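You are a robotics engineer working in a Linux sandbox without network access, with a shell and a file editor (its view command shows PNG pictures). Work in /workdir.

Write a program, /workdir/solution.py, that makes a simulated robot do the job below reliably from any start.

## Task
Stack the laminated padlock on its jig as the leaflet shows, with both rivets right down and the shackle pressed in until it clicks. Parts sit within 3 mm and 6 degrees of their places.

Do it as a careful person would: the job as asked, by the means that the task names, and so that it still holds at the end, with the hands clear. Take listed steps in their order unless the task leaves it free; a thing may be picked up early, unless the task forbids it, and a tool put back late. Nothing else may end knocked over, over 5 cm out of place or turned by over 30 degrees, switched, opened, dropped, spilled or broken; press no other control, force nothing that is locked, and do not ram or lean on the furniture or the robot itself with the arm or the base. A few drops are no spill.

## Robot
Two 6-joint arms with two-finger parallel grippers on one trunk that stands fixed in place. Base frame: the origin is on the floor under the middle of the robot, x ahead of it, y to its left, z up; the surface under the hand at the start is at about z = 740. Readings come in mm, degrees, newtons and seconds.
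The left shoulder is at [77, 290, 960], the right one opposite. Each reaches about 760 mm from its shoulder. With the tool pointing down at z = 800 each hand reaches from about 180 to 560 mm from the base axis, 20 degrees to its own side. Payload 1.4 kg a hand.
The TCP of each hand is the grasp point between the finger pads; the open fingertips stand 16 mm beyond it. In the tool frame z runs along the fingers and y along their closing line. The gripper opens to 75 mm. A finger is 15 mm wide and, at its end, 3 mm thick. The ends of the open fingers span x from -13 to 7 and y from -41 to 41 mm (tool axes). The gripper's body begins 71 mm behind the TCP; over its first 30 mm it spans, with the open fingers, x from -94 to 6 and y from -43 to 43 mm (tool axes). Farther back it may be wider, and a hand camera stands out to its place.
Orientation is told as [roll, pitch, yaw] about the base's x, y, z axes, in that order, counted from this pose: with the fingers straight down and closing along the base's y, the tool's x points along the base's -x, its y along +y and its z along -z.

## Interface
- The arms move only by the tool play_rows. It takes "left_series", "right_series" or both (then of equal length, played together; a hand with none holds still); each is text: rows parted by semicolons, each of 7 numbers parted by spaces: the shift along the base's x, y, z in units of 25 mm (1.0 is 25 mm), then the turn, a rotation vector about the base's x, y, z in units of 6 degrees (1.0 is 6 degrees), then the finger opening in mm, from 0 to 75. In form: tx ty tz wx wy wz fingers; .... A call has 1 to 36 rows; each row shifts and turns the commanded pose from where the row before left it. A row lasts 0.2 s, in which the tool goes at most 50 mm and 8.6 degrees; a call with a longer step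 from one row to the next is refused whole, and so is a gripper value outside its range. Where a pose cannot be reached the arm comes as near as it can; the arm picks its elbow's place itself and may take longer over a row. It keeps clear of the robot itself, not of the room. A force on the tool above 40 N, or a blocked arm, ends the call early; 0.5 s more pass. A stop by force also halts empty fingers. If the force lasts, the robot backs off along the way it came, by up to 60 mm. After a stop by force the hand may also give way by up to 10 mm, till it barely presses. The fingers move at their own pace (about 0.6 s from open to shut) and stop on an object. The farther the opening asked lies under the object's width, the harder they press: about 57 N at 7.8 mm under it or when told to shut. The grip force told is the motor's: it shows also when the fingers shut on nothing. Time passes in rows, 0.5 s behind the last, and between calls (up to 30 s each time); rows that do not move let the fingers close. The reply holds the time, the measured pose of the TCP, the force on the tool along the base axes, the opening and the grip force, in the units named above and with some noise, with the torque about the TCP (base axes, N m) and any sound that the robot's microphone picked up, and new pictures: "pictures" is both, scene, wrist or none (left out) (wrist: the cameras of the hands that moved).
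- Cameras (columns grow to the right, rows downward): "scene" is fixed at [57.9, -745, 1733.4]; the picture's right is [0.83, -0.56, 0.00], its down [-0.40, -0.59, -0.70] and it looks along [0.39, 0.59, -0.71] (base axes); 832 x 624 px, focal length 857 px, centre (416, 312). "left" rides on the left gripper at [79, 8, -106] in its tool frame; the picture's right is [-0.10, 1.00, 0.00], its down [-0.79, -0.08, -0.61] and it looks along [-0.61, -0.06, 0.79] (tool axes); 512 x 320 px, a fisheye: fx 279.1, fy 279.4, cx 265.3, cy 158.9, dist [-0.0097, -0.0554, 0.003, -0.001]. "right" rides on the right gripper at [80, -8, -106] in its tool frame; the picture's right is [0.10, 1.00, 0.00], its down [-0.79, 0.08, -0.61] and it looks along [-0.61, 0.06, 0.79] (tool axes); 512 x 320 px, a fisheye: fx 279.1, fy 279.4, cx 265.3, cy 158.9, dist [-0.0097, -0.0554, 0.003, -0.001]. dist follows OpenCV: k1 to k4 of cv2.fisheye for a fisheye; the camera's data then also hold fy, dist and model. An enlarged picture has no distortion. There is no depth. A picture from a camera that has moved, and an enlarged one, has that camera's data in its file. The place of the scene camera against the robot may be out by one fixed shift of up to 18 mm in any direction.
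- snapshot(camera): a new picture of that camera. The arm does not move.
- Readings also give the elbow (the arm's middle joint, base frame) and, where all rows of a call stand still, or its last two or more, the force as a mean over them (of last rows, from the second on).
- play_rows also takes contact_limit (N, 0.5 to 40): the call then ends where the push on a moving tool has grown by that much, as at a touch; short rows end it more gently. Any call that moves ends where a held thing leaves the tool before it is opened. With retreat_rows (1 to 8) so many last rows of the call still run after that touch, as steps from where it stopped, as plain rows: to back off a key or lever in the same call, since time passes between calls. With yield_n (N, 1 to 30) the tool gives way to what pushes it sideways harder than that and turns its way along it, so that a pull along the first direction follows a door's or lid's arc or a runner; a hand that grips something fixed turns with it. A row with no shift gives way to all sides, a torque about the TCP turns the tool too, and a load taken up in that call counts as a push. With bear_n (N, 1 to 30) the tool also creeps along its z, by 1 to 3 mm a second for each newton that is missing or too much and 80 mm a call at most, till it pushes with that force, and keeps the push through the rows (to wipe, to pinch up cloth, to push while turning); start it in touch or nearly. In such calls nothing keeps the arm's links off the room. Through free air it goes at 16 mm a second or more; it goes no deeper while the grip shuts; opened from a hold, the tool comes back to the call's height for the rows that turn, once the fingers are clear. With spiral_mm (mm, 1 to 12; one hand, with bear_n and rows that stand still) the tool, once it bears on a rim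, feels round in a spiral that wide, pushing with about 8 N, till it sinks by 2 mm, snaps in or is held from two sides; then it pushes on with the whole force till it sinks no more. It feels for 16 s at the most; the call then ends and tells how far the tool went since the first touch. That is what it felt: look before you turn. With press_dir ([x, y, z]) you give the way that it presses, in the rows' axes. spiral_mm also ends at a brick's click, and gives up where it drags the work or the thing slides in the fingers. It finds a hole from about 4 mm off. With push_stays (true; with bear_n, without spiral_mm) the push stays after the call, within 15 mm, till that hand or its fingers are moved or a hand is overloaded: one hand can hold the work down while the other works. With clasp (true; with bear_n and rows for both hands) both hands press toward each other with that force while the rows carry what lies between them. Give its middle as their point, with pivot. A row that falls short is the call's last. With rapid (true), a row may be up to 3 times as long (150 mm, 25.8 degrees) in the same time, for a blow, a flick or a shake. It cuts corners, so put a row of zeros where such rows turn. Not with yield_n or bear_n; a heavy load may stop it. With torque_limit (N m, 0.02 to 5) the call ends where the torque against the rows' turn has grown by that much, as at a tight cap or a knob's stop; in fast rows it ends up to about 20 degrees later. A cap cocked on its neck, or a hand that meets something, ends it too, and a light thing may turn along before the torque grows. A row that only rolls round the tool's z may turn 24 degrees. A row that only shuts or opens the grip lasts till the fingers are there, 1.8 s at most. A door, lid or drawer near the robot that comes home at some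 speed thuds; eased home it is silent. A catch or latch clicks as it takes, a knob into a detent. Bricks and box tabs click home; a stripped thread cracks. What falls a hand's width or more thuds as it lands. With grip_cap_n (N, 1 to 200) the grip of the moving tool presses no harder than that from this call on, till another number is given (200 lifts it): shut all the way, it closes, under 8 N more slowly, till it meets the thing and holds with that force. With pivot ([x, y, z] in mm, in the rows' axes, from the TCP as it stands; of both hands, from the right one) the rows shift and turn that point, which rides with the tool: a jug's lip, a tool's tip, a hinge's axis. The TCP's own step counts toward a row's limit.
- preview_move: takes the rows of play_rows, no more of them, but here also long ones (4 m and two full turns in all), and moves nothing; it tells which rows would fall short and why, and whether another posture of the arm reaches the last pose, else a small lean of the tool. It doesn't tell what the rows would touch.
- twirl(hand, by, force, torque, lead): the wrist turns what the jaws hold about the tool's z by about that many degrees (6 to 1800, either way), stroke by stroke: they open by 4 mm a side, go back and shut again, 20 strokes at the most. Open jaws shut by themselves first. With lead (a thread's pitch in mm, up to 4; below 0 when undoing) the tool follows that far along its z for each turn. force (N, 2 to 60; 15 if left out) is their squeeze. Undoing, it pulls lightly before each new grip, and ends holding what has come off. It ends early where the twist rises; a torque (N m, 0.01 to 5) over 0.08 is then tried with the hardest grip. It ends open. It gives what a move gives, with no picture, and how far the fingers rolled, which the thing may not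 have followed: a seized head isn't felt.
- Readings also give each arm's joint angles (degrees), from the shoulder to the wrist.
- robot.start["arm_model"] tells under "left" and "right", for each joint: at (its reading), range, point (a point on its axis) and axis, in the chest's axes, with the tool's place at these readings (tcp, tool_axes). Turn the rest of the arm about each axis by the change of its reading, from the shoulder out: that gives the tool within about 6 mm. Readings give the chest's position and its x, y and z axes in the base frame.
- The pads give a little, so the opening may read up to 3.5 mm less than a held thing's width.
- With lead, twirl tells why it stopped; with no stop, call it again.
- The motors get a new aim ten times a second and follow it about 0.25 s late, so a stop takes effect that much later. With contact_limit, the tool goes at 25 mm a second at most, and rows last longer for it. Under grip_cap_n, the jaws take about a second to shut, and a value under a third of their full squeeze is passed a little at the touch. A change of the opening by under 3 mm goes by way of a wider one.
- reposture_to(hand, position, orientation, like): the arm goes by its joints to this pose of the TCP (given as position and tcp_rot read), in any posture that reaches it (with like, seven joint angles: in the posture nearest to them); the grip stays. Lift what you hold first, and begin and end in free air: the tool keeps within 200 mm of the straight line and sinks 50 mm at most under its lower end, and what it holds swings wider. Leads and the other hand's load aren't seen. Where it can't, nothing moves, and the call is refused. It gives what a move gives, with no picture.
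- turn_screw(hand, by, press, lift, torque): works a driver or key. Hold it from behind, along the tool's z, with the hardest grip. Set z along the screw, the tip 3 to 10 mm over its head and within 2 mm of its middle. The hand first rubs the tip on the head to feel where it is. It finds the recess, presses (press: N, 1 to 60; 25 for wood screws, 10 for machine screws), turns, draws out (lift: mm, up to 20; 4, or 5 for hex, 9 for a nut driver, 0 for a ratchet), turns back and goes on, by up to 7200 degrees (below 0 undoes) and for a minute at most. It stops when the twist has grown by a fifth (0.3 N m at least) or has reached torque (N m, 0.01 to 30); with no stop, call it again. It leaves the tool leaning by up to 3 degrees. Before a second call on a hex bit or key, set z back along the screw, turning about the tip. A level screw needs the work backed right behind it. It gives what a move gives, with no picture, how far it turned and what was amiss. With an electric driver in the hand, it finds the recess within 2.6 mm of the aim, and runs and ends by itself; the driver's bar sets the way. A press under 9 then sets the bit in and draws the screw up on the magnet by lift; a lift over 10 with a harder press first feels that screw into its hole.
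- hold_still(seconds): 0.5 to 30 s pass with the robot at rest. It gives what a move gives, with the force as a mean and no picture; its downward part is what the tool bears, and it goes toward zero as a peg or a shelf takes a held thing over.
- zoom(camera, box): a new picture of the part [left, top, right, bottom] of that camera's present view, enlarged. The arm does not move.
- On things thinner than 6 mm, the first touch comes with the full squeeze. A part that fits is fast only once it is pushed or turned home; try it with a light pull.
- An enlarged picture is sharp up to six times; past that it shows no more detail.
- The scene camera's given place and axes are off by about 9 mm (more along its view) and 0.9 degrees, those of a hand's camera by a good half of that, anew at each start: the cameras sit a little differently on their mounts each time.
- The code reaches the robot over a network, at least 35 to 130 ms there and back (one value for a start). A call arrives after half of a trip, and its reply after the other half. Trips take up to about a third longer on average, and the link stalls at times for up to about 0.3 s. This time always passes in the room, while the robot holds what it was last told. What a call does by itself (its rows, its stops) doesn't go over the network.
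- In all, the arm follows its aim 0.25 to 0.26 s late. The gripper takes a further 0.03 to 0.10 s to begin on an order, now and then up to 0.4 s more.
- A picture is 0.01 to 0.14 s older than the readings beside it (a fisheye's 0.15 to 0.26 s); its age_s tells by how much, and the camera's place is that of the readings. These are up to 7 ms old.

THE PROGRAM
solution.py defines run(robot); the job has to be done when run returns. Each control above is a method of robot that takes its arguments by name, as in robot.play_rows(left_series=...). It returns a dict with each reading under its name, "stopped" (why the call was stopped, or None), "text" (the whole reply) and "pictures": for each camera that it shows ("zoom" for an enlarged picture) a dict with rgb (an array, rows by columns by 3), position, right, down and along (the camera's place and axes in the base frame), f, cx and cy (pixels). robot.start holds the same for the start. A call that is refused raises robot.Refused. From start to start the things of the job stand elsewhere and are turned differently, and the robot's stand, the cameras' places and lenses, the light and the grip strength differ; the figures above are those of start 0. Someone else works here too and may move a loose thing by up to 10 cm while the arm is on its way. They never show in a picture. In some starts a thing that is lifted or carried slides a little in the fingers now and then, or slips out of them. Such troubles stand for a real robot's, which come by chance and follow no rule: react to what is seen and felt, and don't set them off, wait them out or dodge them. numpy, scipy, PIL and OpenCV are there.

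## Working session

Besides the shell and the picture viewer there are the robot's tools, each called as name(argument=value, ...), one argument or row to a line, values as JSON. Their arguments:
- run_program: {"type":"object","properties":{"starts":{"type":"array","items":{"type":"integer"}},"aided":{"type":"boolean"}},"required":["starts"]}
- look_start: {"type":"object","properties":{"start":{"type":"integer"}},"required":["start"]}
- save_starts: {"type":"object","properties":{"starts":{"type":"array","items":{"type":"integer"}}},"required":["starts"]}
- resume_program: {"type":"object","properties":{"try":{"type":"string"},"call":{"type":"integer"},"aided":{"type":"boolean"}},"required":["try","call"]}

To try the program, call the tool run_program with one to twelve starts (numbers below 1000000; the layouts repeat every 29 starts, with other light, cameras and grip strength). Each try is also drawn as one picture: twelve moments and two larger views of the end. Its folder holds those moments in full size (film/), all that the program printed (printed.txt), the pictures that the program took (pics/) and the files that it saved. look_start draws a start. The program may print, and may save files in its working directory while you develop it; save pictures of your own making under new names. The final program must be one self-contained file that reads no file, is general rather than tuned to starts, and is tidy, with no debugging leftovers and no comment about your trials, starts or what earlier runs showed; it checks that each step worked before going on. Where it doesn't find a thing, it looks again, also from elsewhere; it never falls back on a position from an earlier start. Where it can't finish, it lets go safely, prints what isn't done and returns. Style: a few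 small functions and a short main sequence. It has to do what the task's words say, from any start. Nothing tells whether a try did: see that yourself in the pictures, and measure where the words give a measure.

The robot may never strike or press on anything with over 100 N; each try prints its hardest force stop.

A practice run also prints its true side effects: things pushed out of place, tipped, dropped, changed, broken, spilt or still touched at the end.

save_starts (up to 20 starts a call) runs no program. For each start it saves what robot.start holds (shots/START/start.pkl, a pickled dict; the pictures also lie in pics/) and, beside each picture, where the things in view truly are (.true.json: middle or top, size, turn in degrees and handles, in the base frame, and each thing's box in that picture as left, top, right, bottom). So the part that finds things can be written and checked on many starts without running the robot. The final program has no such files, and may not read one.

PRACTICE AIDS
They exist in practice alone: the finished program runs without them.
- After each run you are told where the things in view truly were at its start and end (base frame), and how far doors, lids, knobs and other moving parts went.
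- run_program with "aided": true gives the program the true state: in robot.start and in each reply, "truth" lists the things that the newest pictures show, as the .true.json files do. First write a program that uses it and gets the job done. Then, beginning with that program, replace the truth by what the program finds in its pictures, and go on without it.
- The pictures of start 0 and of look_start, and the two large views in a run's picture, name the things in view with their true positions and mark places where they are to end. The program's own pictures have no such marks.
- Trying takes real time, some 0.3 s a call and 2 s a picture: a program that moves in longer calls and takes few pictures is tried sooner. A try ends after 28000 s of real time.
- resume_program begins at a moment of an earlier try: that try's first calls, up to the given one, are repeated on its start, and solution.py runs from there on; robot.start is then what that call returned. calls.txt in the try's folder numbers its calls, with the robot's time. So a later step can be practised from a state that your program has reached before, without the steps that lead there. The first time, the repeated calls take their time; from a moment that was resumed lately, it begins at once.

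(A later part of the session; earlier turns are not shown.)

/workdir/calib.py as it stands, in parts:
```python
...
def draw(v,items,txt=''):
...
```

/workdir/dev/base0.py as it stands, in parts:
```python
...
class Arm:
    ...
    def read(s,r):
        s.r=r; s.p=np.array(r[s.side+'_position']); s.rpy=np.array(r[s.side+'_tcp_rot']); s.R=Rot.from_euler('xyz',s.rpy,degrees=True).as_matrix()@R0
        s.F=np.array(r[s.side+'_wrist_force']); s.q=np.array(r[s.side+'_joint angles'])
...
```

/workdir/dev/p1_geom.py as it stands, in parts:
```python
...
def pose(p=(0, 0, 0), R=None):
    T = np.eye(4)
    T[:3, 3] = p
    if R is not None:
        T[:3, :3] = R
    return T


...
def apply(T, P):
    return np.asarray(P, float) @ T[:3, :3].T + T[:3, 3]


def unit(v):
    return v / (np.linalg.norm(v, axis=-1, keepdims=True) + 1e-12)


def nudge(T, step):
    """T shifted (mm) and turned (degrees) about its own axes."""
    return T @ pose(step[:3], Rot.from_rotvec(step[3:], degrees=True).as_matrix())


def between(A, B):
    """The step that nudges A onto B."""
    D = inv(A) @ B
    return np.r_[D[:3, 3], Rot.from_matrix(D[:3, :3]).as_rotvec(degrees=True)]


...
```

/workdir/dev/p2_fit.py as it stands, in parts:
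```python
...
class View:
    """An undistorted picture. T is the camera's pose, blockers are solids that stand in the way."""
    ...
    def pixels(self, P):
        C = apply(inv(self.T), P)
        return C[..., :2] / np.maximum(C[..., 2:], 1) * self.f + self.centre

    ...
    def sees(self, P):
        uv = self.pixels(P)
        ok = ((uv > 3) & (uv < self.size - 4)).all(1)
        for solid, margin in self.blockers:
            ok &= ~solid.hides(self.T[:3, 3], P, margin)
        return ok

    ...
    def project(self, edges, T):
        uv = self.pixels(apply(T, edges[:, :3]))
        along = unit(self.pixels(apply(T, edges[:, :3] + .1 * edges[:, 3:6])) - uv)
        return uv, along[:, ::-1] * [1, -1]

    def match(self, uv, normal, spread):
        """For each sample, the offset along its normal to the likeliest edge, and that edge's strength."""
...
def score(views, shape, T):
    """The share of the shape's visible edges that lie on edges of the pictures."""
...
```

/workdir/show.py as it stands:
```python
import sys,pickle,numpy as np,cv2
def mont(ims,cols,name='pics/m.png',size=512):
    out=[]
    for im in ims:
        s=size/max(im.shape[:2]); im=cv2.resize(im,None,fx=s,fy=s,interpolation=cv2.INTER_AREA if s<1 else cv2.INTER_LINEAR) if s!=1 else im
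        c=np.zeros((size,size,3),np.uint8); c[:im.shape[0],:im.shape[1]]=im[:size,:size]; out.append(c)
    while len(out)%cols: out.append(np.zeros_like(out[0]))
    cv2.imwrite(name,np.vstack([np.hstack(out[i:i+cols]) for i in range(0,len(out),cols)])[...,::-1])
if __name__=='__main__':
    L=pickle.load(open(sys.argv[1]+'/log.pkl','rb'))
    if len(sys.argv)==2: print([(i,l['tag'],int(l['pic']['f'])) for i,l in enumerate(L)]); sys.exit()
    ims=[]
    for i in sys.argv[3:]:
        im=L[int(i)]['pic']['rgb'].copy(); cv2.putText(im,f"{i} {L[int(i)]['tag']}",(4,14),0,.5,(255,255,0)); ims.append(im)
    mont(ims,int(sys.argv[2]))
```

View /workdir/pics/m1.png

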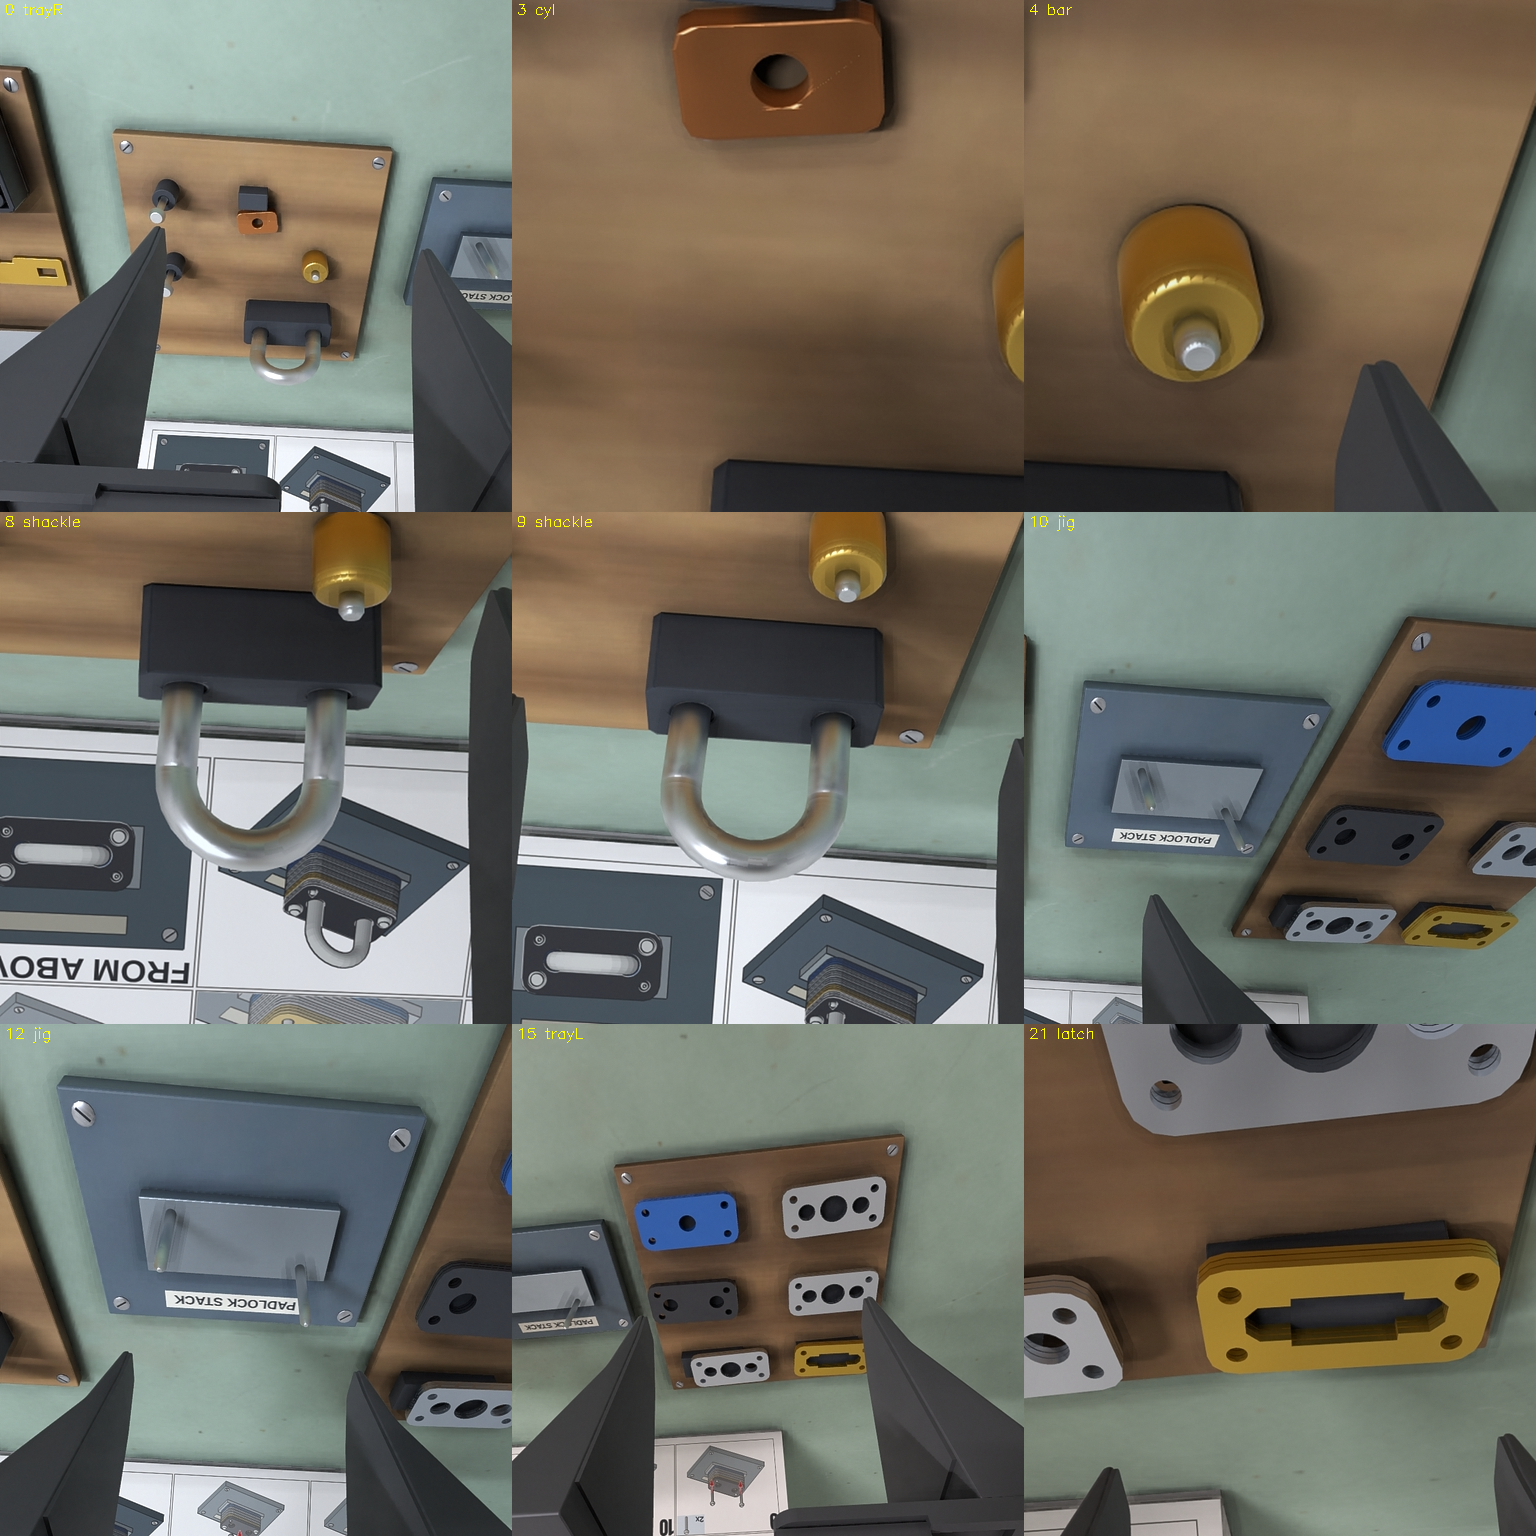

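View /workdir/pics/m.png

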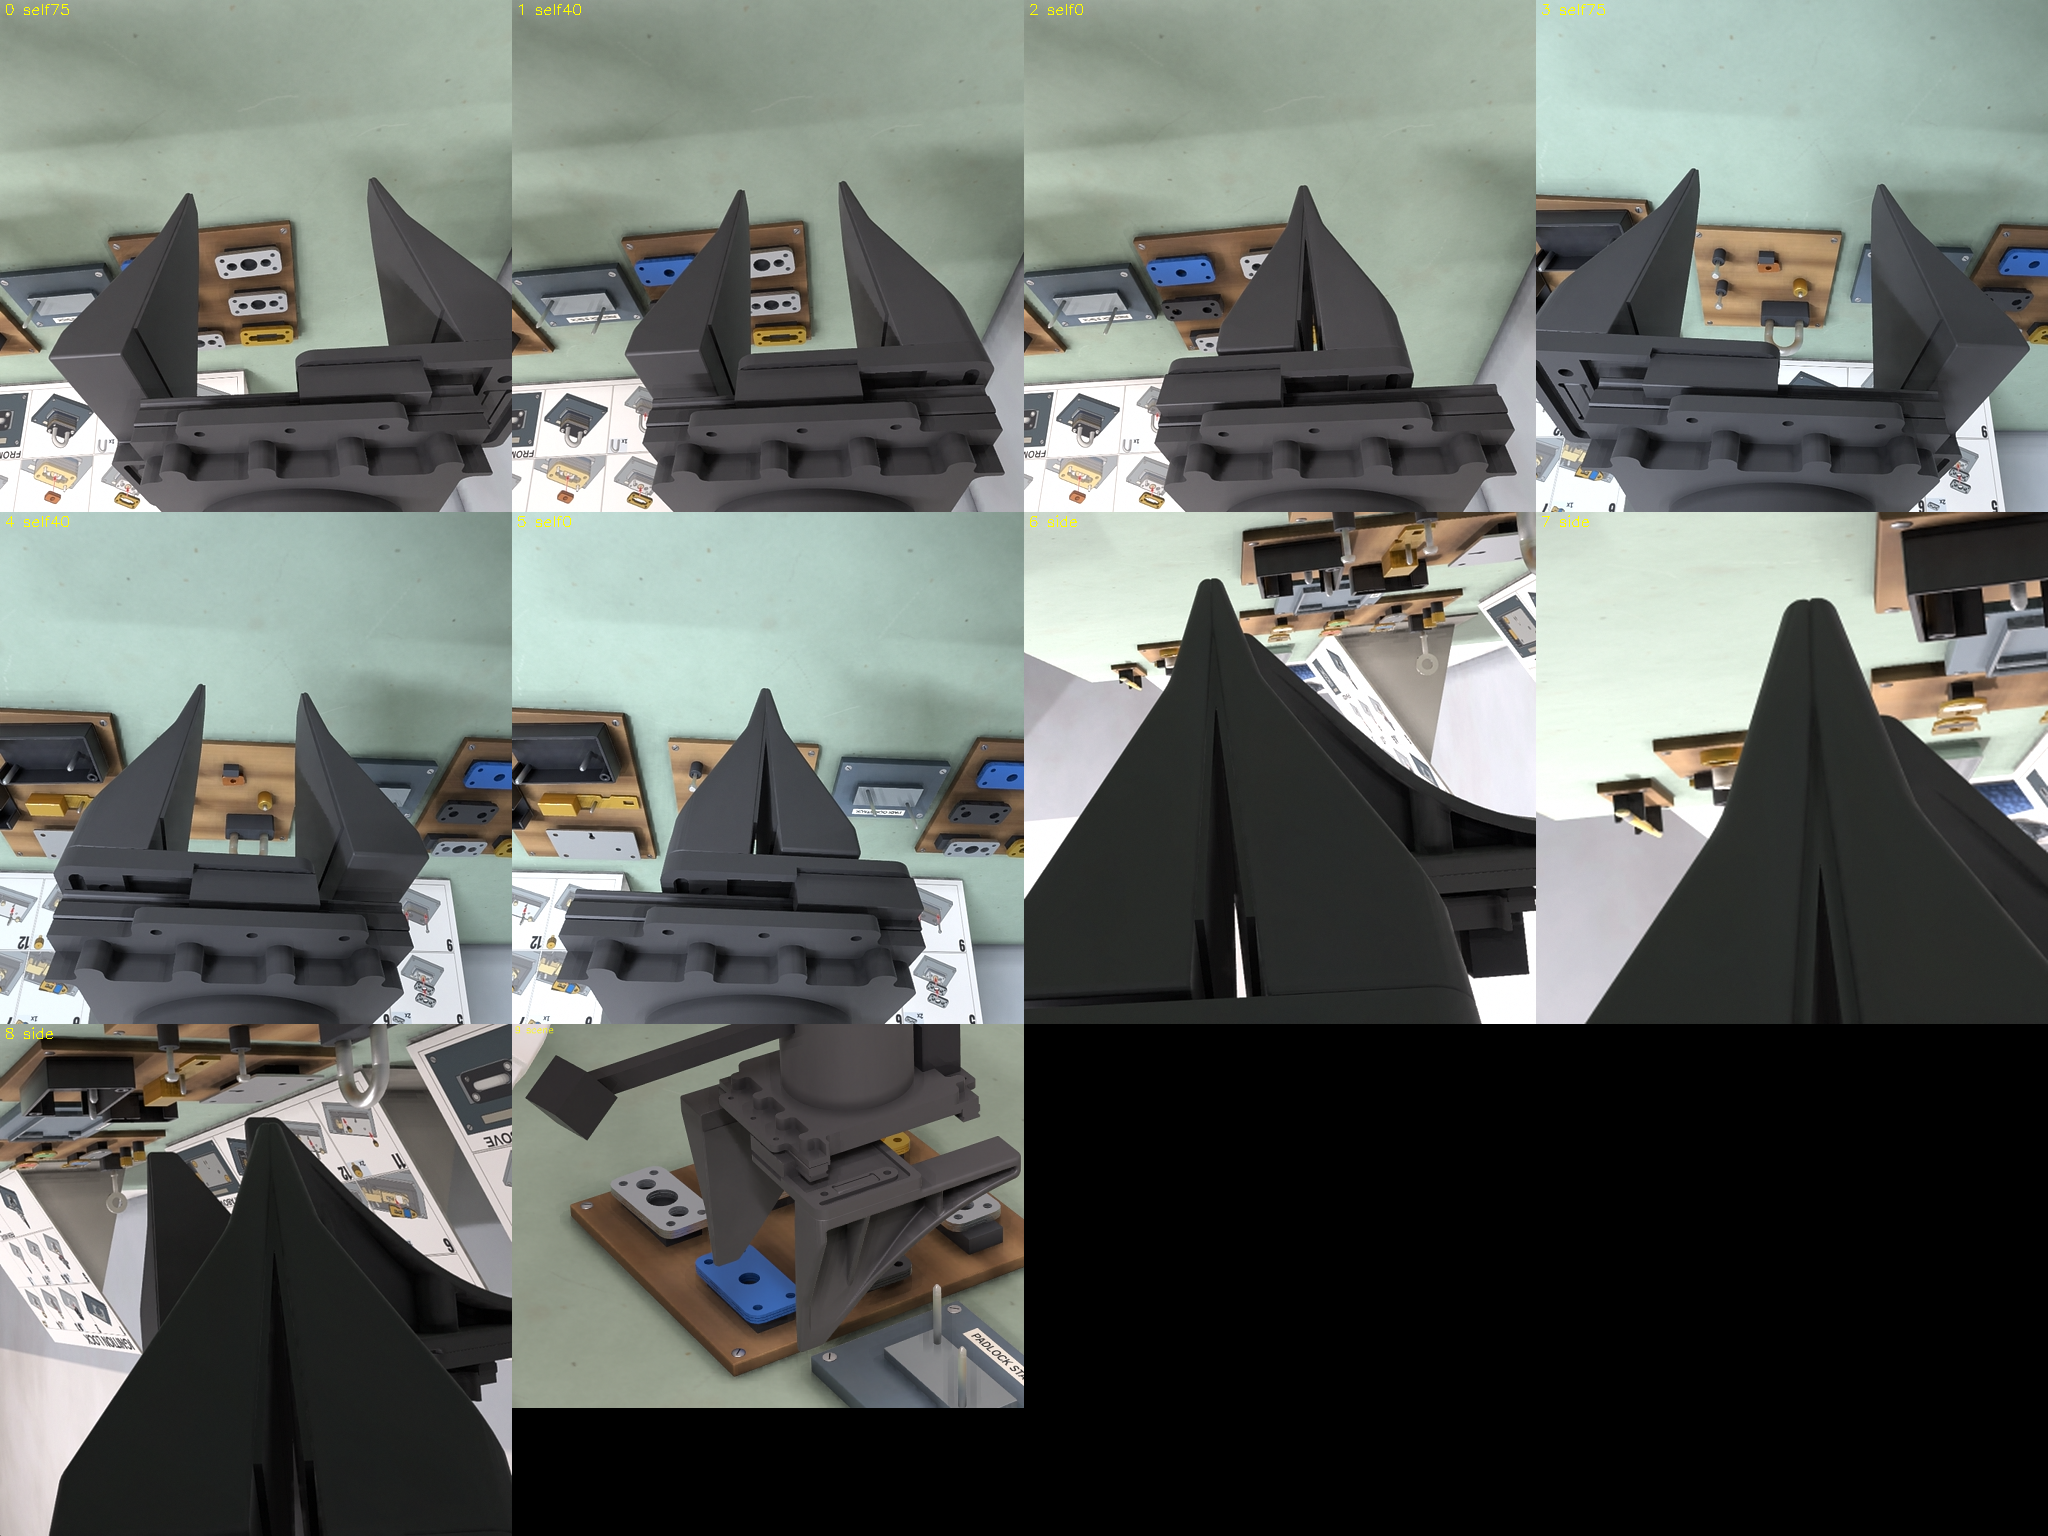

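```bash
cd /workdir && python show.py runs/008_start2 3 27 28 29 31 32 25 && cat meas.py && python - <<'E'
import pickle,numpy as np
np.set_printoptions(precision=2,suppress=True,linewidth=200)
for f in ('p0_head','p1_geom','p2_fit'): exec(open(f'dev/{f}.py').read())
for s in range(2,8):
    L=pickle.load(open(f'runs/009_start{s}/log.pkl','rb'))
    for l in L[:6:3]:
        v=View(l['pic']); M=inv(pose(l['p'],l['R']))@v.T
        print(s,l['side'],l['g'],M[:3,3],Rot.from_matrix(M[:3,:3]).as_euler('xyz',degrees=True))
E
```

```text
import json,numpy as np
np.set_printoptions(precision=1,suppress=True)
def cam(f):
    c=json.load(open(f)); return c
def ray(c,u,v): return np.array(c['right'])*(u-c['cx'])/c['f']+np.array(c['down'])*(v-c['cy'])/c['f']+np.array(c['along'])
def bp(c,u,v,z):
    d=ray(c,u,v); p=np.array(c['position']); return p+d*(z-p[2])/d[2]
def height(c,base,u,v):
    d=ray(c,u,v); p=np.array(c['position']); t=(base-p)[:2]@d[:2]/(d[:2]@d[:2]); return p[2]+t*d[2]
P='runs/004_start1/pics/'
c=cam(P+'011_zoom.json')
for n,u,v in (('c',105,199),('c',502,112),('c',733,470),('c',300,577),('s',146,208),('s',483,133),('s',686,451),('s',321,541),('lab',481,200),('lab',522,192),('lab',646,385),('lab',604,394)): print(n,bp(c,u,v,750))
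b=bp(c,300,577,750); print('thick',height(c,b,301,613))
b=bp(c,404,461,750); h=height(c,b,404,441); print('ped',b,h)
for n,u,v in (('p',274,211),('p',418,183),('p',549,407),('p',404,441),('pin',407,218),('pin',409,398)): print(n,bp(c,u,v,h))
print(height(c,bp(c,407,218,h),410,81),height(c,bp(c,409,398,h),414,257))
c=cam(P+'012_zoom.json')
for u,v in ((181,336),(247,323),(304,428),(234,443),(241,381),(448,313),(494,382),(643,250),(670,283),(698,315)): print('hole',bp(c,u,v,763))
for u,v in ((166,546),(183,523),(610,72),(598,82),(822,384)): print('tray',bp(c,u,v,748))
c=cam(P+'013_zoom.json')
for u,v in ((37,210),(70,218),(602,66)): print('tray2',bp(c,u,v,748))
c=cam(P+'003_zoom.json')
for u,v in ((67,466),(83,471),(496,605),(517,618)): print('tray2',bp(c,u,v,748))
2 left 74.9 [  78.84    9.82 -106.72] [-37.86   0.09  95.59]
2 right 74.8 [  79.45   -7.28 -106.4 ] [-37.86   0.03  84.39]
3 left 74.9 [  80.54    9.69 -106.88] [-37.7    0.08  95.6 ]
3 right 75.0 [  80.03   -7.71 -106.29] [-37.77   0.14  84.47]
4 left 75.2 [  78.56    6.5  -106.89] [-37.61  -0.    95.58]
4 right 75.1 [  79.27   -8.01 -106.35] [-37.68   0.04  84.39]
5 left 75.0 [  81.27    8.89 -106.7 ] [-37.66  -0.01  95.6 ]
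5 right 75.0 [  79.85   -7.85 -106.31] [-37.72  -0.02  84.4 ]
6 left 75.1 [  80.66    6.76 -106.53] [-37.79  -0.04  95.63]
6 right 75.1 [  79.32   -8.11 -106.39] [-37.73  -0.07  84.4 ]
7 left 75.0 [  78.66    9.12 -106.7 ] [-37.8   -0.03  95.61]
7 right 75.3 [  79.63   -7.51 -106.29] [-37.8   -0.07  84.44]
```

View /workdir/pics/m.png

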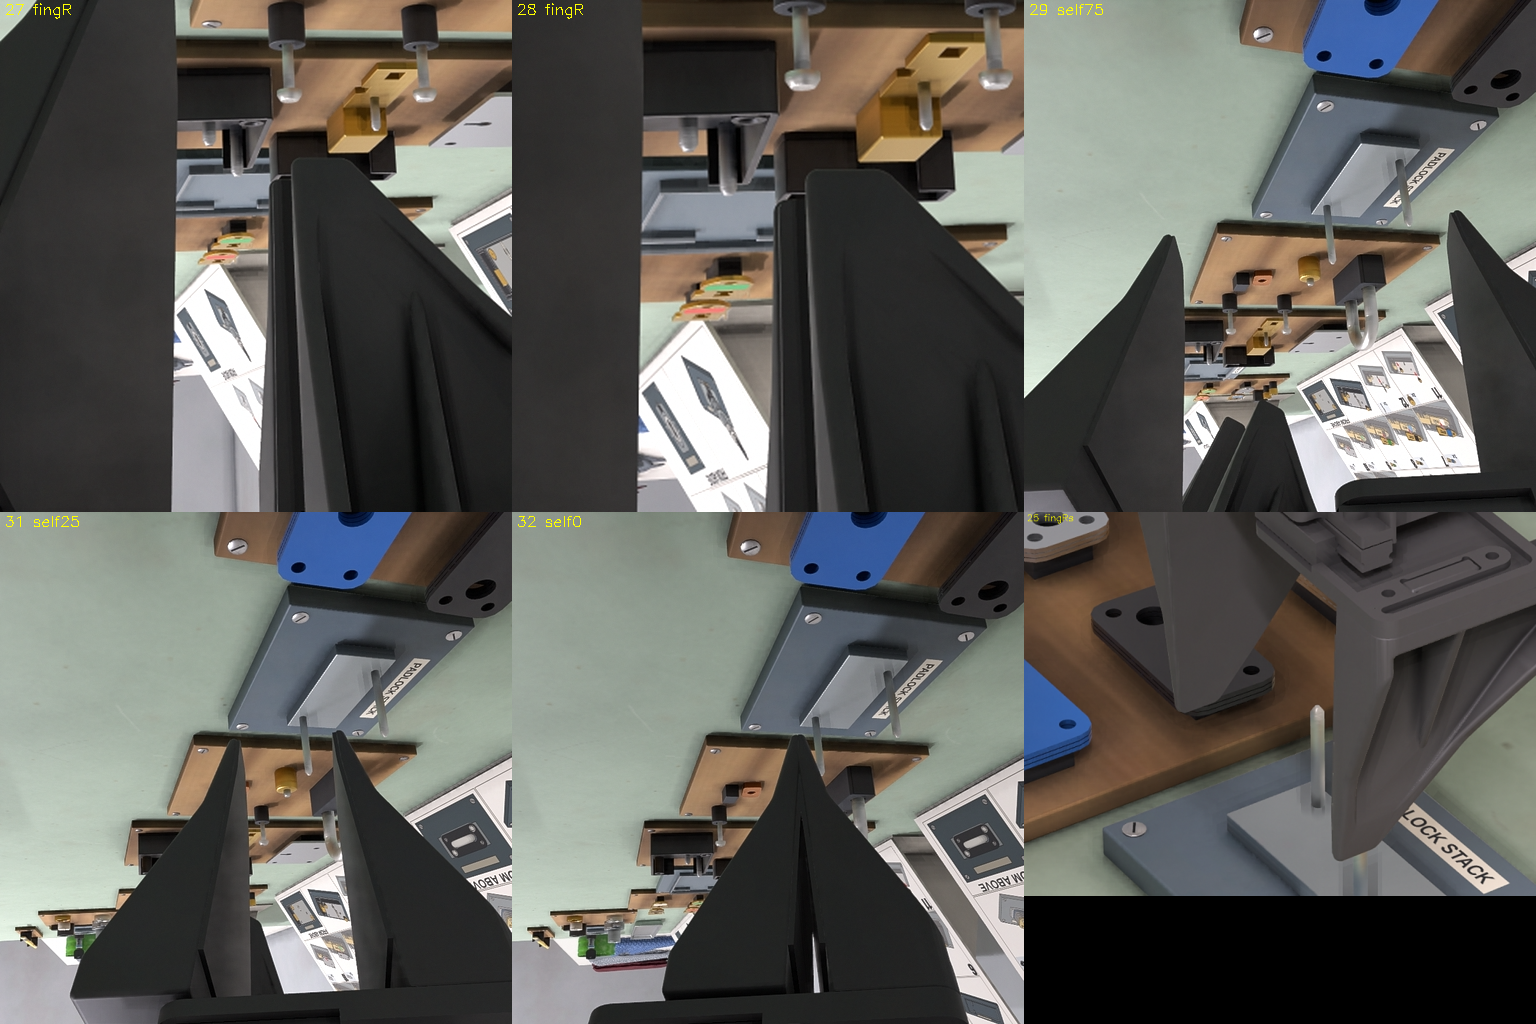

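```bash
cd /workdir && cat > c5.py <<'E'
exec(open('calib.py').read())
d=pickle.load(open('shots/0/start.pkl','rb')); M=d['arm_model']
for s in ('left','right'): print(s,M[s]['range'])
print(d['text'][:1500]); print(d.keys())
ims=[]
for s in (2,3,4):
    L=pickle.load(open(f'runs/009_start{s}/log.pkl','rb'))
    for l in (L[0],L[3]):
        v=View(l['pic']); v.T=inv(pose(l['p'],l['R']))@v.T
        for sg in (1,-1):
            uv=v.pixels(np.array([6,sg*39,16.])); u,w=np.round(uv).astype(int)
            c=cv2.resize(v.rgb[w-20:w+65,u-42:u+43],None,fx=6,fy=6,interpolation=cv2.INTER_CUBIC); c=(255*(c/255.)**.6).astype(np.uint8)
            for P in ([6,sg*37.5,16],[6,sg*40.5,16],[-3,sg*37.5,16],[-13,sg*37.5,6],[6,sg*37.5,0]):
                q=(v.pixels(np.array(P,float))-[u-42,w-20]+.5)*6; cv2.circle(c,tuple(int(x) for x in q),3,(255,0,0),-1)
            ims.append(c)
mont(ims,4,size=400)
E
python c5.py
```

```text
left [[-148.0, 173.0], [-88.0, 118.0], [0.0, 0.0], [2.0, 175.0], [-88.0, 88.0], [2.0, 178.0], [-118.0, 118.0]]
right [[-148.0, 173.0], [-88.0, 118.0], [0.0, 0.0], [2.0, 175.0], [-88.0, 88.0], [2.0, 178.0], [-118.0, 118.0]]
t: 0.0
left_position: [311.5, 117.9, 976.1]
left_tcp_rot: [-0.5, -0.2, -0.1]
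left_wrist_force: [0.1, 0.3, 0.5]
left_moment: [0.02, 0.0, 0.0]
left_opening: 75.0
left_gripper_force: 0.1
left_joint angles: [31.5, 16.1, 0.0, 87.0, 76.5, 89.6, 31.4]
left_elbow: [140.9, 253.2, 1210.2]
right_position: [297.0, -150.0, 975.4]
right_tcp_rot: [0.5, 0.0, 0.1]
right_wrist_force: [0.0, 0.3, -0.1]
right_moment: [0.0, -0.04, -0.03]
right_opening: 74.9
right_gripper_force: 0.0
right_joint angles: [27.9, 9.9, 0.0, 94.9, 75.0, 89.5, 27.7]
right_elbow: [118.3, -270.9, 1222.9]
chest position: [-0.2, -0.0, 959.9]
chest axes: [[1.0, -0.0002, 0.0], [0.0002, 1.0, 0.0], [0.0, 0.0, 1.0]]
dict_keys(['stopped', 'text', 't', 'left_position', 'left_tcp_rot', 'left_wrist_force', 'left_moment', 'left_opening', 'left_gripper_force', 'left_joint angles', 'left_elbow', 'right_position', 'right_tcp_rot', 'right_wrist_force', 'right_moment', 'right_opening', 'right_gripper_force', 'right_joint angles', 'right_elbow', 'chest position', 'chest axes', 'pictures', 'arm_model'])
```

View /workdir/pics/m.png

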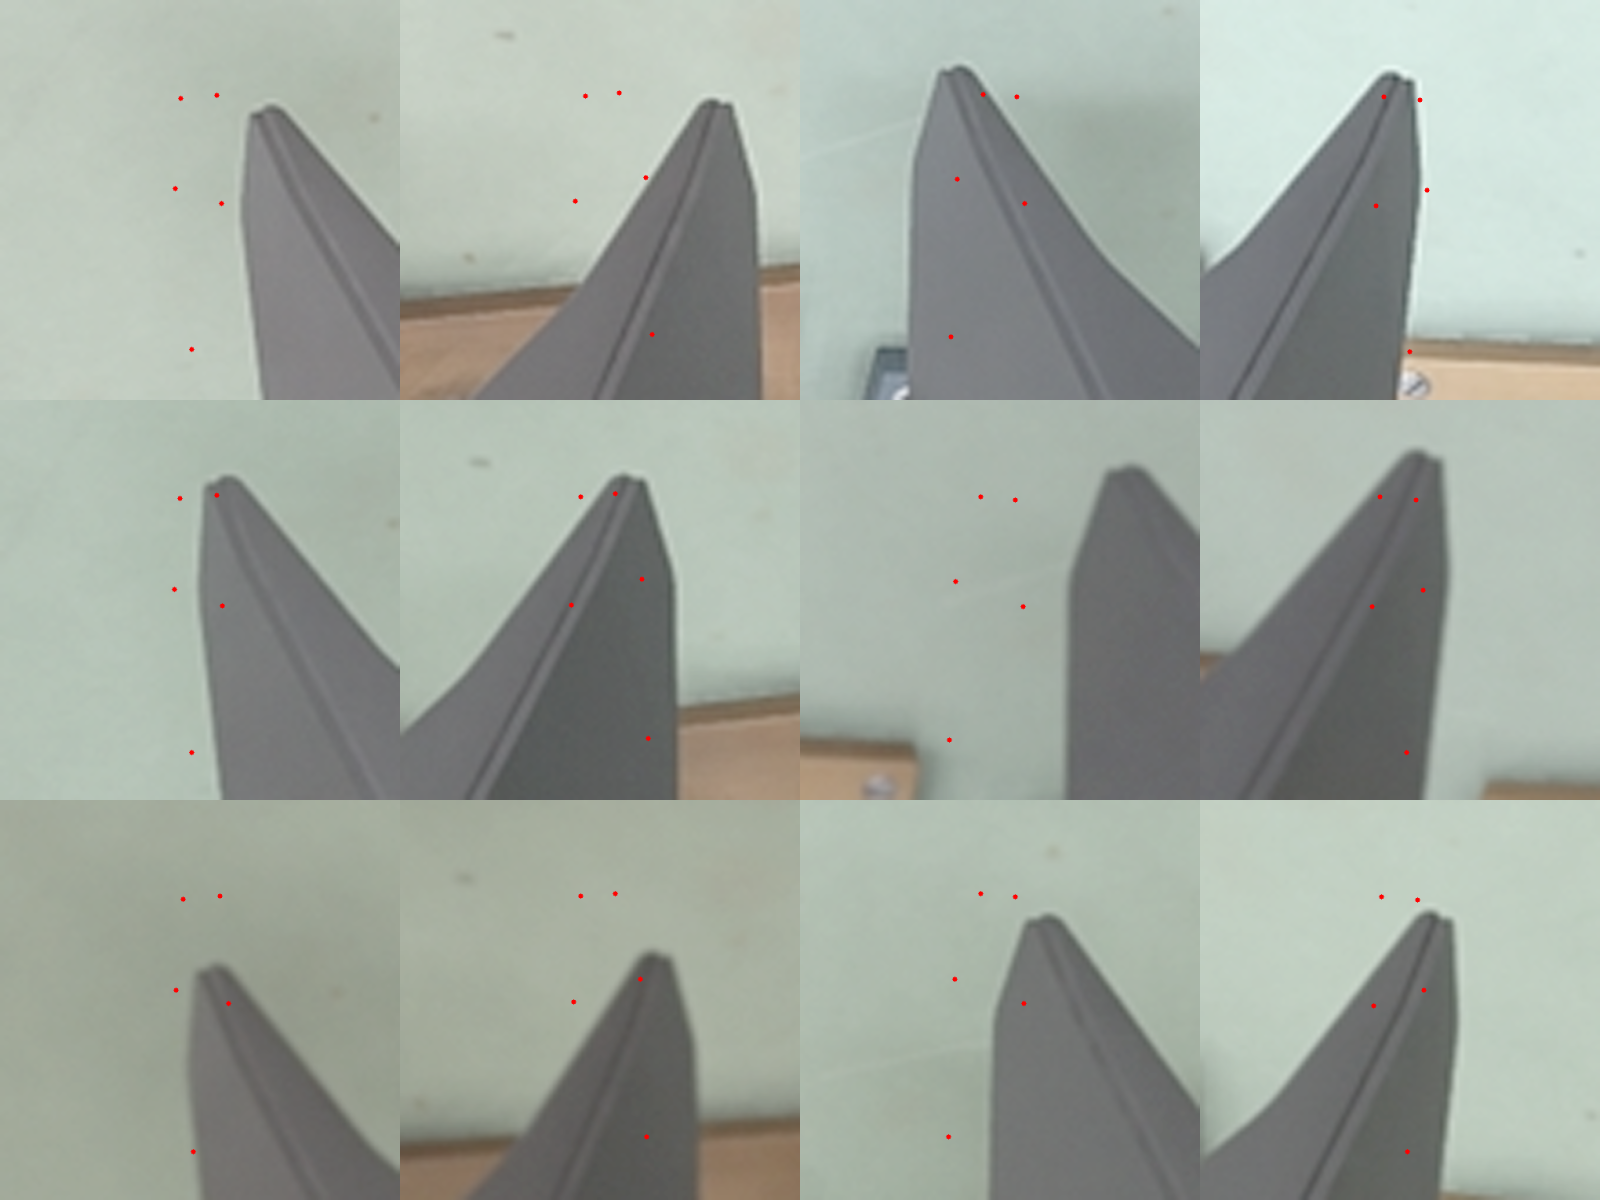

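```bash
cd /workdir && cat > c6.py <<'E'
exec(open('calib.py').read())
rng=np.random.default_rng(0)
P=dict(xo=6,t0=2.9,t1=8.5,z1=-8,t2=26,x1=6,x2=6,xp=5.5,zp=15.5,xf=-3,xs=-33,zt=16,yp=0,xq=5.5)
def fing(g):
  def mk(P):
    def shape(eye):
        e=[]
        for s in (1,-1):
            h=g/2; f=lambda x,t,z: np.array([x,s*(h+t),z])
            def ln(a,b,n): return np.c_[np.linspace(a,b,n),np.tile(unit(b-a),(n,1)),np.ones(n)]
            a,b,c=f(P['xo'],P['t0'],14.5),f(P['x1'],P['t1'],P['z1']),f(P['x2'],P['t2'],-40)
            e+=[ln(a,b,16)[:-1],ln(b,c,20)[1:],ln(f(P['xo'],1.2,P['zt']),f(P['xo'],2.,P['zt']),3)]
            if g>5:
                a,b,c=f(P['xp'],P['yp'],P['zp']),f(P['xf'],P['yp'],P['zp']),f(P['xs'],P['yp'],-15)
                e+=[ln(a,b,7)[1:-1],ln(b,c,24)[1:]]
        return np.vstack(e)
    return shape
  return mk
groups=[]
for s in range(2,8):
    L=pickle.load(open(f'runs/009_start{s}/log.pkl','rb'))
    for k in (0,3):
        vs=[]
        for l in L[k:k+3]:
            v=View(l['pic']); v.T=inv(pose(l['p'],l['R']))@v.T; vs.append((v,l['g']))
        best=None
        for dy in (-10,-5,0,5,10):
          for dx in (-6,0,6):
            T,sc=fit([vs[0][0]],fing(vs[0][1])(P),pose([dx,dy,0]),[5]*3+[.4]*3,(12,8,6,4,3,2,1.5,1,1),anchor=pose())
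            if best is None or sc>best[1]: best=(T,sc)
        print(s,k,[g for _,g in vs],best[1],between(pose(),best[0])); groups.append([vs,best[0]])
free=[k for k in P if k not in('zt','xq')]; nf=len(free); N=nf+6*len(groups); P0=dict(P)
for sp in (4,3,2,2,1.5,1,1,1):
    pw=np.r_[[.3]*nf,[1/3,1/3,1/3,1/.3,1/.3,1/.3]*len(groups)]; pw[free.index('yp')]=3
    Js=[np.diag(pw)]; rs=[pw*np.concatenate([[P[k]-P0[k] for k in free]]+[between(pose(),T) for _,T in groups])]
    for j,(vs,T) in enumerate(groups):
      for v,g in vs:
        mk=fing(g); e=mk(P)(0); ok=v.sees(apply(T,e[:,:3])); uv,n=v.project(e[ok],T); o,s=v.match(uv,n,sp); w=np.sqrt(s)*1.5
        J=np.zeros((len(uv),N))
        for i,k in enumerate(free): J[:,i]=((v.pixels(apply(T,mk({**P,k:P[k]+1e-4})(0)[ok,:3]))-uv)*n).sum(1)/1e-4
        for i in range(6): J[:,nf+6*j+i]=((v.pixels(apply(nudge(T,np.eye(6)[i]*1e-4),e[ok,:3]))-uv)*n).sum(1)/1e-4
        Js.append(J*w[:,None]); rs.append(-o*w)
    J=np.vstack(Js); r0=np.concatenate(rs); d=np.zeros(N)
    for k in range(8):
        w=1/(1+((r0+J@d)/(sp*1.))**2)**2; w[:N]=1; d=-np.linalg.solve(J.T*w@J,J.T@(w*r0))
    P.update({k:P[k]+d[i] for i,k in enumerate(free)})
    for j,g in enumerate(groups): g[1]=nudge(g[1],d[nf+6*j:][:6])
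print({k:round(float(P[k]),2) for k in P})
for vs,T in groups: print(between(pose(),T),[round(score([v],fing(g)(P),T),2) for v,g in vs], between(T,fit([vs[0][0]],fing(vs[0][1])(P),T,[4]*3+[.35]*3,anchor=pose())[0]))
mont([draw(v,[(fing(g)(P),T)]) for vs,T in groups[:2] for v,g in vs],3)
E
python c6.py
```

```text
2 0 [74.9, 39.7, 0.1] 0.47851390263985394 [-5.92  7.52  6.81 -0.    0.07  0.  ]
2 3 [74.8, 39.9, 0.1] 0.4850402286066075 [-2.01 -2.08  7.25  0.01  0.03 -0.04]
3 0 [74.9, 39.9, 0.3] 0.4758019386960629 [ 0.15  2.32  2.23  0.02  0.03 -0.01]
3 3 [75.0, 39.9, 0.1] 0.4508764004059898 [  9.63   4.86 -10.47   0.1    0.1   -0.1 ]
4 0 [75.2, 40.0, 0.0] 0.4534029304684405 [-9.5   2.17  3.89 -0.01  0.04  0.05]
4 3 [75.1, 39.9, 0.1] 0.45303226306937244 [-0.78  3.36 -1.83 -0.03  0.06  0.05]
5 0 [75.0, 40.0, 0.0] 0.4232153121332673 [  3.65  -2.76 -11.8   -0.02   0.     0.08]
5 3 [75.0, 39.8, 0.0] 0.4877969410908794 [ 4.96  2.64 -3.16 -0.04  0.03  0.07]
6 0 [75.1, 39.9, 0.0] 0.4559788477455269 [-3.84 -2.68  2.97 -0.08  0.02  0.12]
6 3 [75.1, 40.0, 0.0] 0.4476373680224782 [ 5.73 -7.41 -3.26 -0.08  0.01  0.15]
7 0 [75.0, 39.8, 0.0] 0.4708919305576428 [-0.84  6.54 -4.76  0.02  0.05 -0.01]
7 3 [75.3, 39.8, 0.1] 0.48079342752321047 [-1.45 -4.37 -7.06 -0.14  0.01  0.17]
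{'xo': 8.42, 't0': 2.0, 't1': 6.84, 'z1': -13.77, 't2': 28.81, 'x1': 8.9, 'x2': 4.87, 'xp': 5.5, 'zp': 19.99, 'xf': -6.55, 'xs': -31.61, 'zt': 16.0, 'yp': 0.27, 'xq': 5.5}
[-5.77  7.22  2.62 -0.12  0.12 -0.42] [np.float64(0.65), np.float64(0.45), np.float64(0.43)] [-0.09  0.28  0.42  0.08 -0.11  0.42]
[-2.06 -1.81  3.29  0.29 -0.04  0.21] [np.float64(0.69), np.float64(0.57), np.float64(0.52)] [-0.03 -0.18  0.16 -0.17 -0.02 -0.28]
[ 0.24  2.22 -2.03  0.11  0.07 -0.09] [np.float64(0.67), np.float64(0.5), np.float64(0.43)] [-0.07  0.06  0.21 -0.09 -0.05  0.07]
[  9.91   4.57 -14.28  -0.73   0.01  -0.05] [np.float64(0.7), np.float64(0.5), np.float64(0.42)] [-0.07  0.08  0.11  0.34 -0.06  0.24]
[-9.3   2.14  0.   -0.04 -0.07  0.17] [np.float64(0.64), np.float64(0.54), np.float64(0.49)] [-0.03 -0.    0.16 -0.06  0.07 -0.09]
[-0.67  3.09 -5.48 -0.74  0.23 -0.05] [np.float64(0.67), np.float64(0.48), np.float64(0.47)] [-0.06  0.1   0.19  0.41 -0.18  0.24]
[  4.03  -2.74 -15.86   0.15  -0.21   0.25] [np.float64(0.64), np.float64(0.5), np.float64(0.4)] [-0.18  0.03  0.16 -0.08  0.16 -0.13]
[ 4.92  2.47 -7.   -0.58  0.3   0.12] [np.float64(0.69), np.float64(0.47), np.float64(0.52)] [-0.04  0.03  0.15  0.25 -0.26  0.1 ]
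[-3.64 -2.44 -0.95  0.13  0.11  0.63] [np.float64(0.64), np.float64(0.5), np.float64(0.47)] [-0.01 -0.25  0.04 -0.2  -0.11 -0.49]
[ 5.88 -7.39 -6.95 -0.07 -0.06  0.58] [np.float64(0.7), np.float64(0.51), np.float64(0.52)] [-0.1  -0.14 -0.07 -0.18  0.08 -0.3 ]
[-0.67  6.57 -8.67 -0.07 -0.18  0.12] [np.float64(0.68), np.float64(0.49), np.float64(0.51)] [-0.09 -0.04  0.2   0.03  0.16 -0.08]
[ -1.24  -4.29 -11.24  -0.34  -0.22   0.35] [np.float64(0.68), np.float64(0.5), np.float64(0.48)] [-0.04 -0.14  0.41  0.12  0.17 -0.19]
```

View /workdir/pics/m.png

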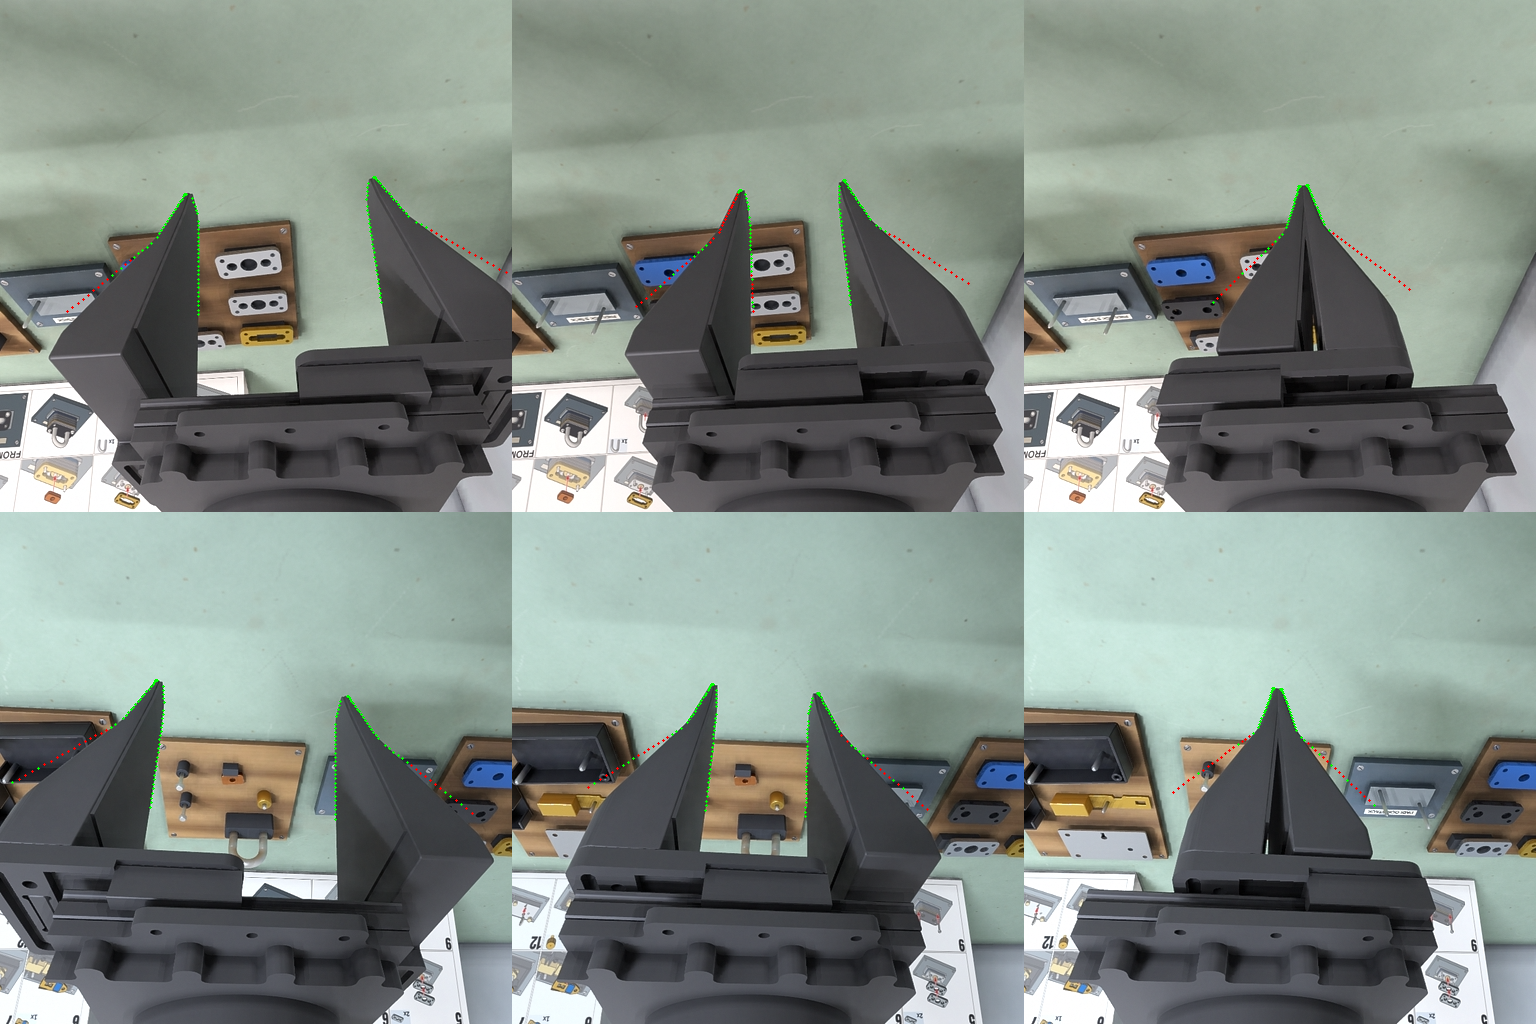

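```bash
cd /workdir && sed -i "s/^P=dict.*/P=dict(xo=6,t0=2.4,t1=6.5,z1=-13,t2=19,x1=6,x2=6,xp=5.5,zp=15.8,xf=-5,xs=-36,zt=16,yp=0,xq=5.5)/; s/not in('zt','xq')/not in('zt','xq','xo','xp')/; s#\[1/3,1/3,1/3,1/.3,1/.3,1/.3\]#[1/6,1/6,1/6,1/.35,1/.35,1/.35]#" c6.py && python c6.py
```

```text
2 0 [74.9, 39.7, 0.1] 0.635530860719411 [-4.05  7.47  6.28 -0.15 -0.02  0.07]
2 3 [74.8, 39.9, 0.1] 0.6157592209497467 [-0.36 -2.01  6.59  0.15 -0.   -0.09]
3 0 [74.9, 39.9, 0.3] 0.5990572965220643 [ 2.04  2.25  1.7  -0.19 -0.05  0.1 ]
3 3 [75.0, 39.9, 0.1] 0.5697324733864764 [ 11.74   4.72 -10.85  -0.33  -0.12   0.19]
4 0 [75.2, 40.0, 0.0] 0.5947124294034543 [-7.49  2.1   3.39 -0.24 -0.05  0.16]
4 3 [75.1, 39.9, 0.1] 0.624355120900224 [ 1.09  3.28 -2.32 -0.28 -0.01  0.18]
5 0 [75.0, 40.0, 0.0] 0.5599898885997249 [  5.63  -2.78 -12.23  -0.14  -0.05   0.12]
5 3 [75.0, 39.8, 0.0] 0.6260058474365251 [ 6.72  2.56 -3.65 -0.25 -0.02  0.17]
6 0 [75.1, 39.9, 0.0] 0.6001399128868812 [-1.91 -2.73  2.49 -0.26 -0.05  0.19]
6 3 [75.1, 40.0, 0.0] 0.6030394071786837 [ 7.69 -7.48 -3.72 -0.38 -0.08  0.32]
7 0 [75.0, 39.8, 0.0] 0.6038425068188146 [ 1.05  6.52 -5.18 -0.09 -0.02  0.04]
7 3 [75.3, 39.8, 0.1] 0.5852083330661626 [ 0.4  -4.38 -7.52 -0.14 -0.02  0.13]
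{'xo': 6.0, 't0': 2.03, 't1': 6.21, 'z1': -10.59, 't2': 18.11, 'x1': 6.43, 'x2': 6.95, 'xp': 5.5, 'zp': 19.84, 'xf': -8.89, 'xs': -33.93, 'zt': 16.0, 'yp': 0.22, 'xq': 5.5}
[-3.25  7.07  2.36 -0.38  0.02 -0.67] [np.float64(0.82), np.float64(0.55), np.float64(0.83)] [-0.17  0.41  0.54  0.22  0.11  0.68]
[ 0.43 -1.75  3.01  0.43  0.23  0.33] [np.float64(0.86), np.float64(0.64), np.float64(0.86)] [-0.12 -0.22  0.2  -0.22 -0.07 -0.39]
[ 2.78  2.1  -2.01 -0.36 -0.16 -0.21] [np.float64(0.83), np.float64(0.59), np.float64(0.76)] [-0.1   0.15  0.24  0.15  0.09  0.27]
[ 12.3    4.49 -14.53  -0.85   0.05  -0.06] [np.float64(0.81), np.float64(0.44), np.float64(0.76)] [-0.07  0.12  0.27  0.28 -0.1   0.28]
[-6.83  2.1   0.02 -0.25 -0.28  0.14] [np.float64(0.81), np.float64(0.66), np.float64(0.8)] [-0.02  0.01  0.08 -0.02  0.3  -0.04]
[ 1.8   3.1  -5.72 -0.6   0.39  0.  ] [np.float64(0.84), np.float64(0.48), np.float64(0.8)] [-0.08  0.09  0.13  0.17 -0.17  0.22]
[  6.47  -2.73 -15.93   0.04  -0.05   0.26] [np.float64(0.79), np.float64(0.58), np.float64(0.7)] [-0.09 -0.01  0.17 -0.12  0.03 -0.12]
[ 7.39  2.52 -7.06 -0.42  0.22  0.22] [np.float64(0.85), np.float64(0.49), np.float64(0.84)] [-0.08 -0.03  0.09  0.05 -0.05 -0.01]
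[-1.19 -2.46 -1.04 -0.25  0.15  0.62] [np.float64(0.82), np.float64(0.53), np.float64(0.8)] [-0.05 -0.27  0.02 -0.05 -0.07 -0.44]
[ 8.32 -7.41 -6.92 -0.25 -0.22  0.52] [np.float64(0.77), np.float64(0.62), np.float64(0.86)] [-0.07 -0.11 -0.21 -0.21  0.23 -0.18]
[ 1.77  6.61 -8.76 -0.05 -0.09  0.2 ] [np.float64(0.84), np.float64(0.52), np.float64(0.83)] [-0.08 -0.09  0.24 -0.06  0.11 -0.17]
[  1.29  -4.25 -11.5   -0.28  -0.2    0.43] [np.float64(0.81), np.float64(0.57), np.float64(0.83)] [-0.14 -0.19  0.59  0.02  0.23 -0.28]
```

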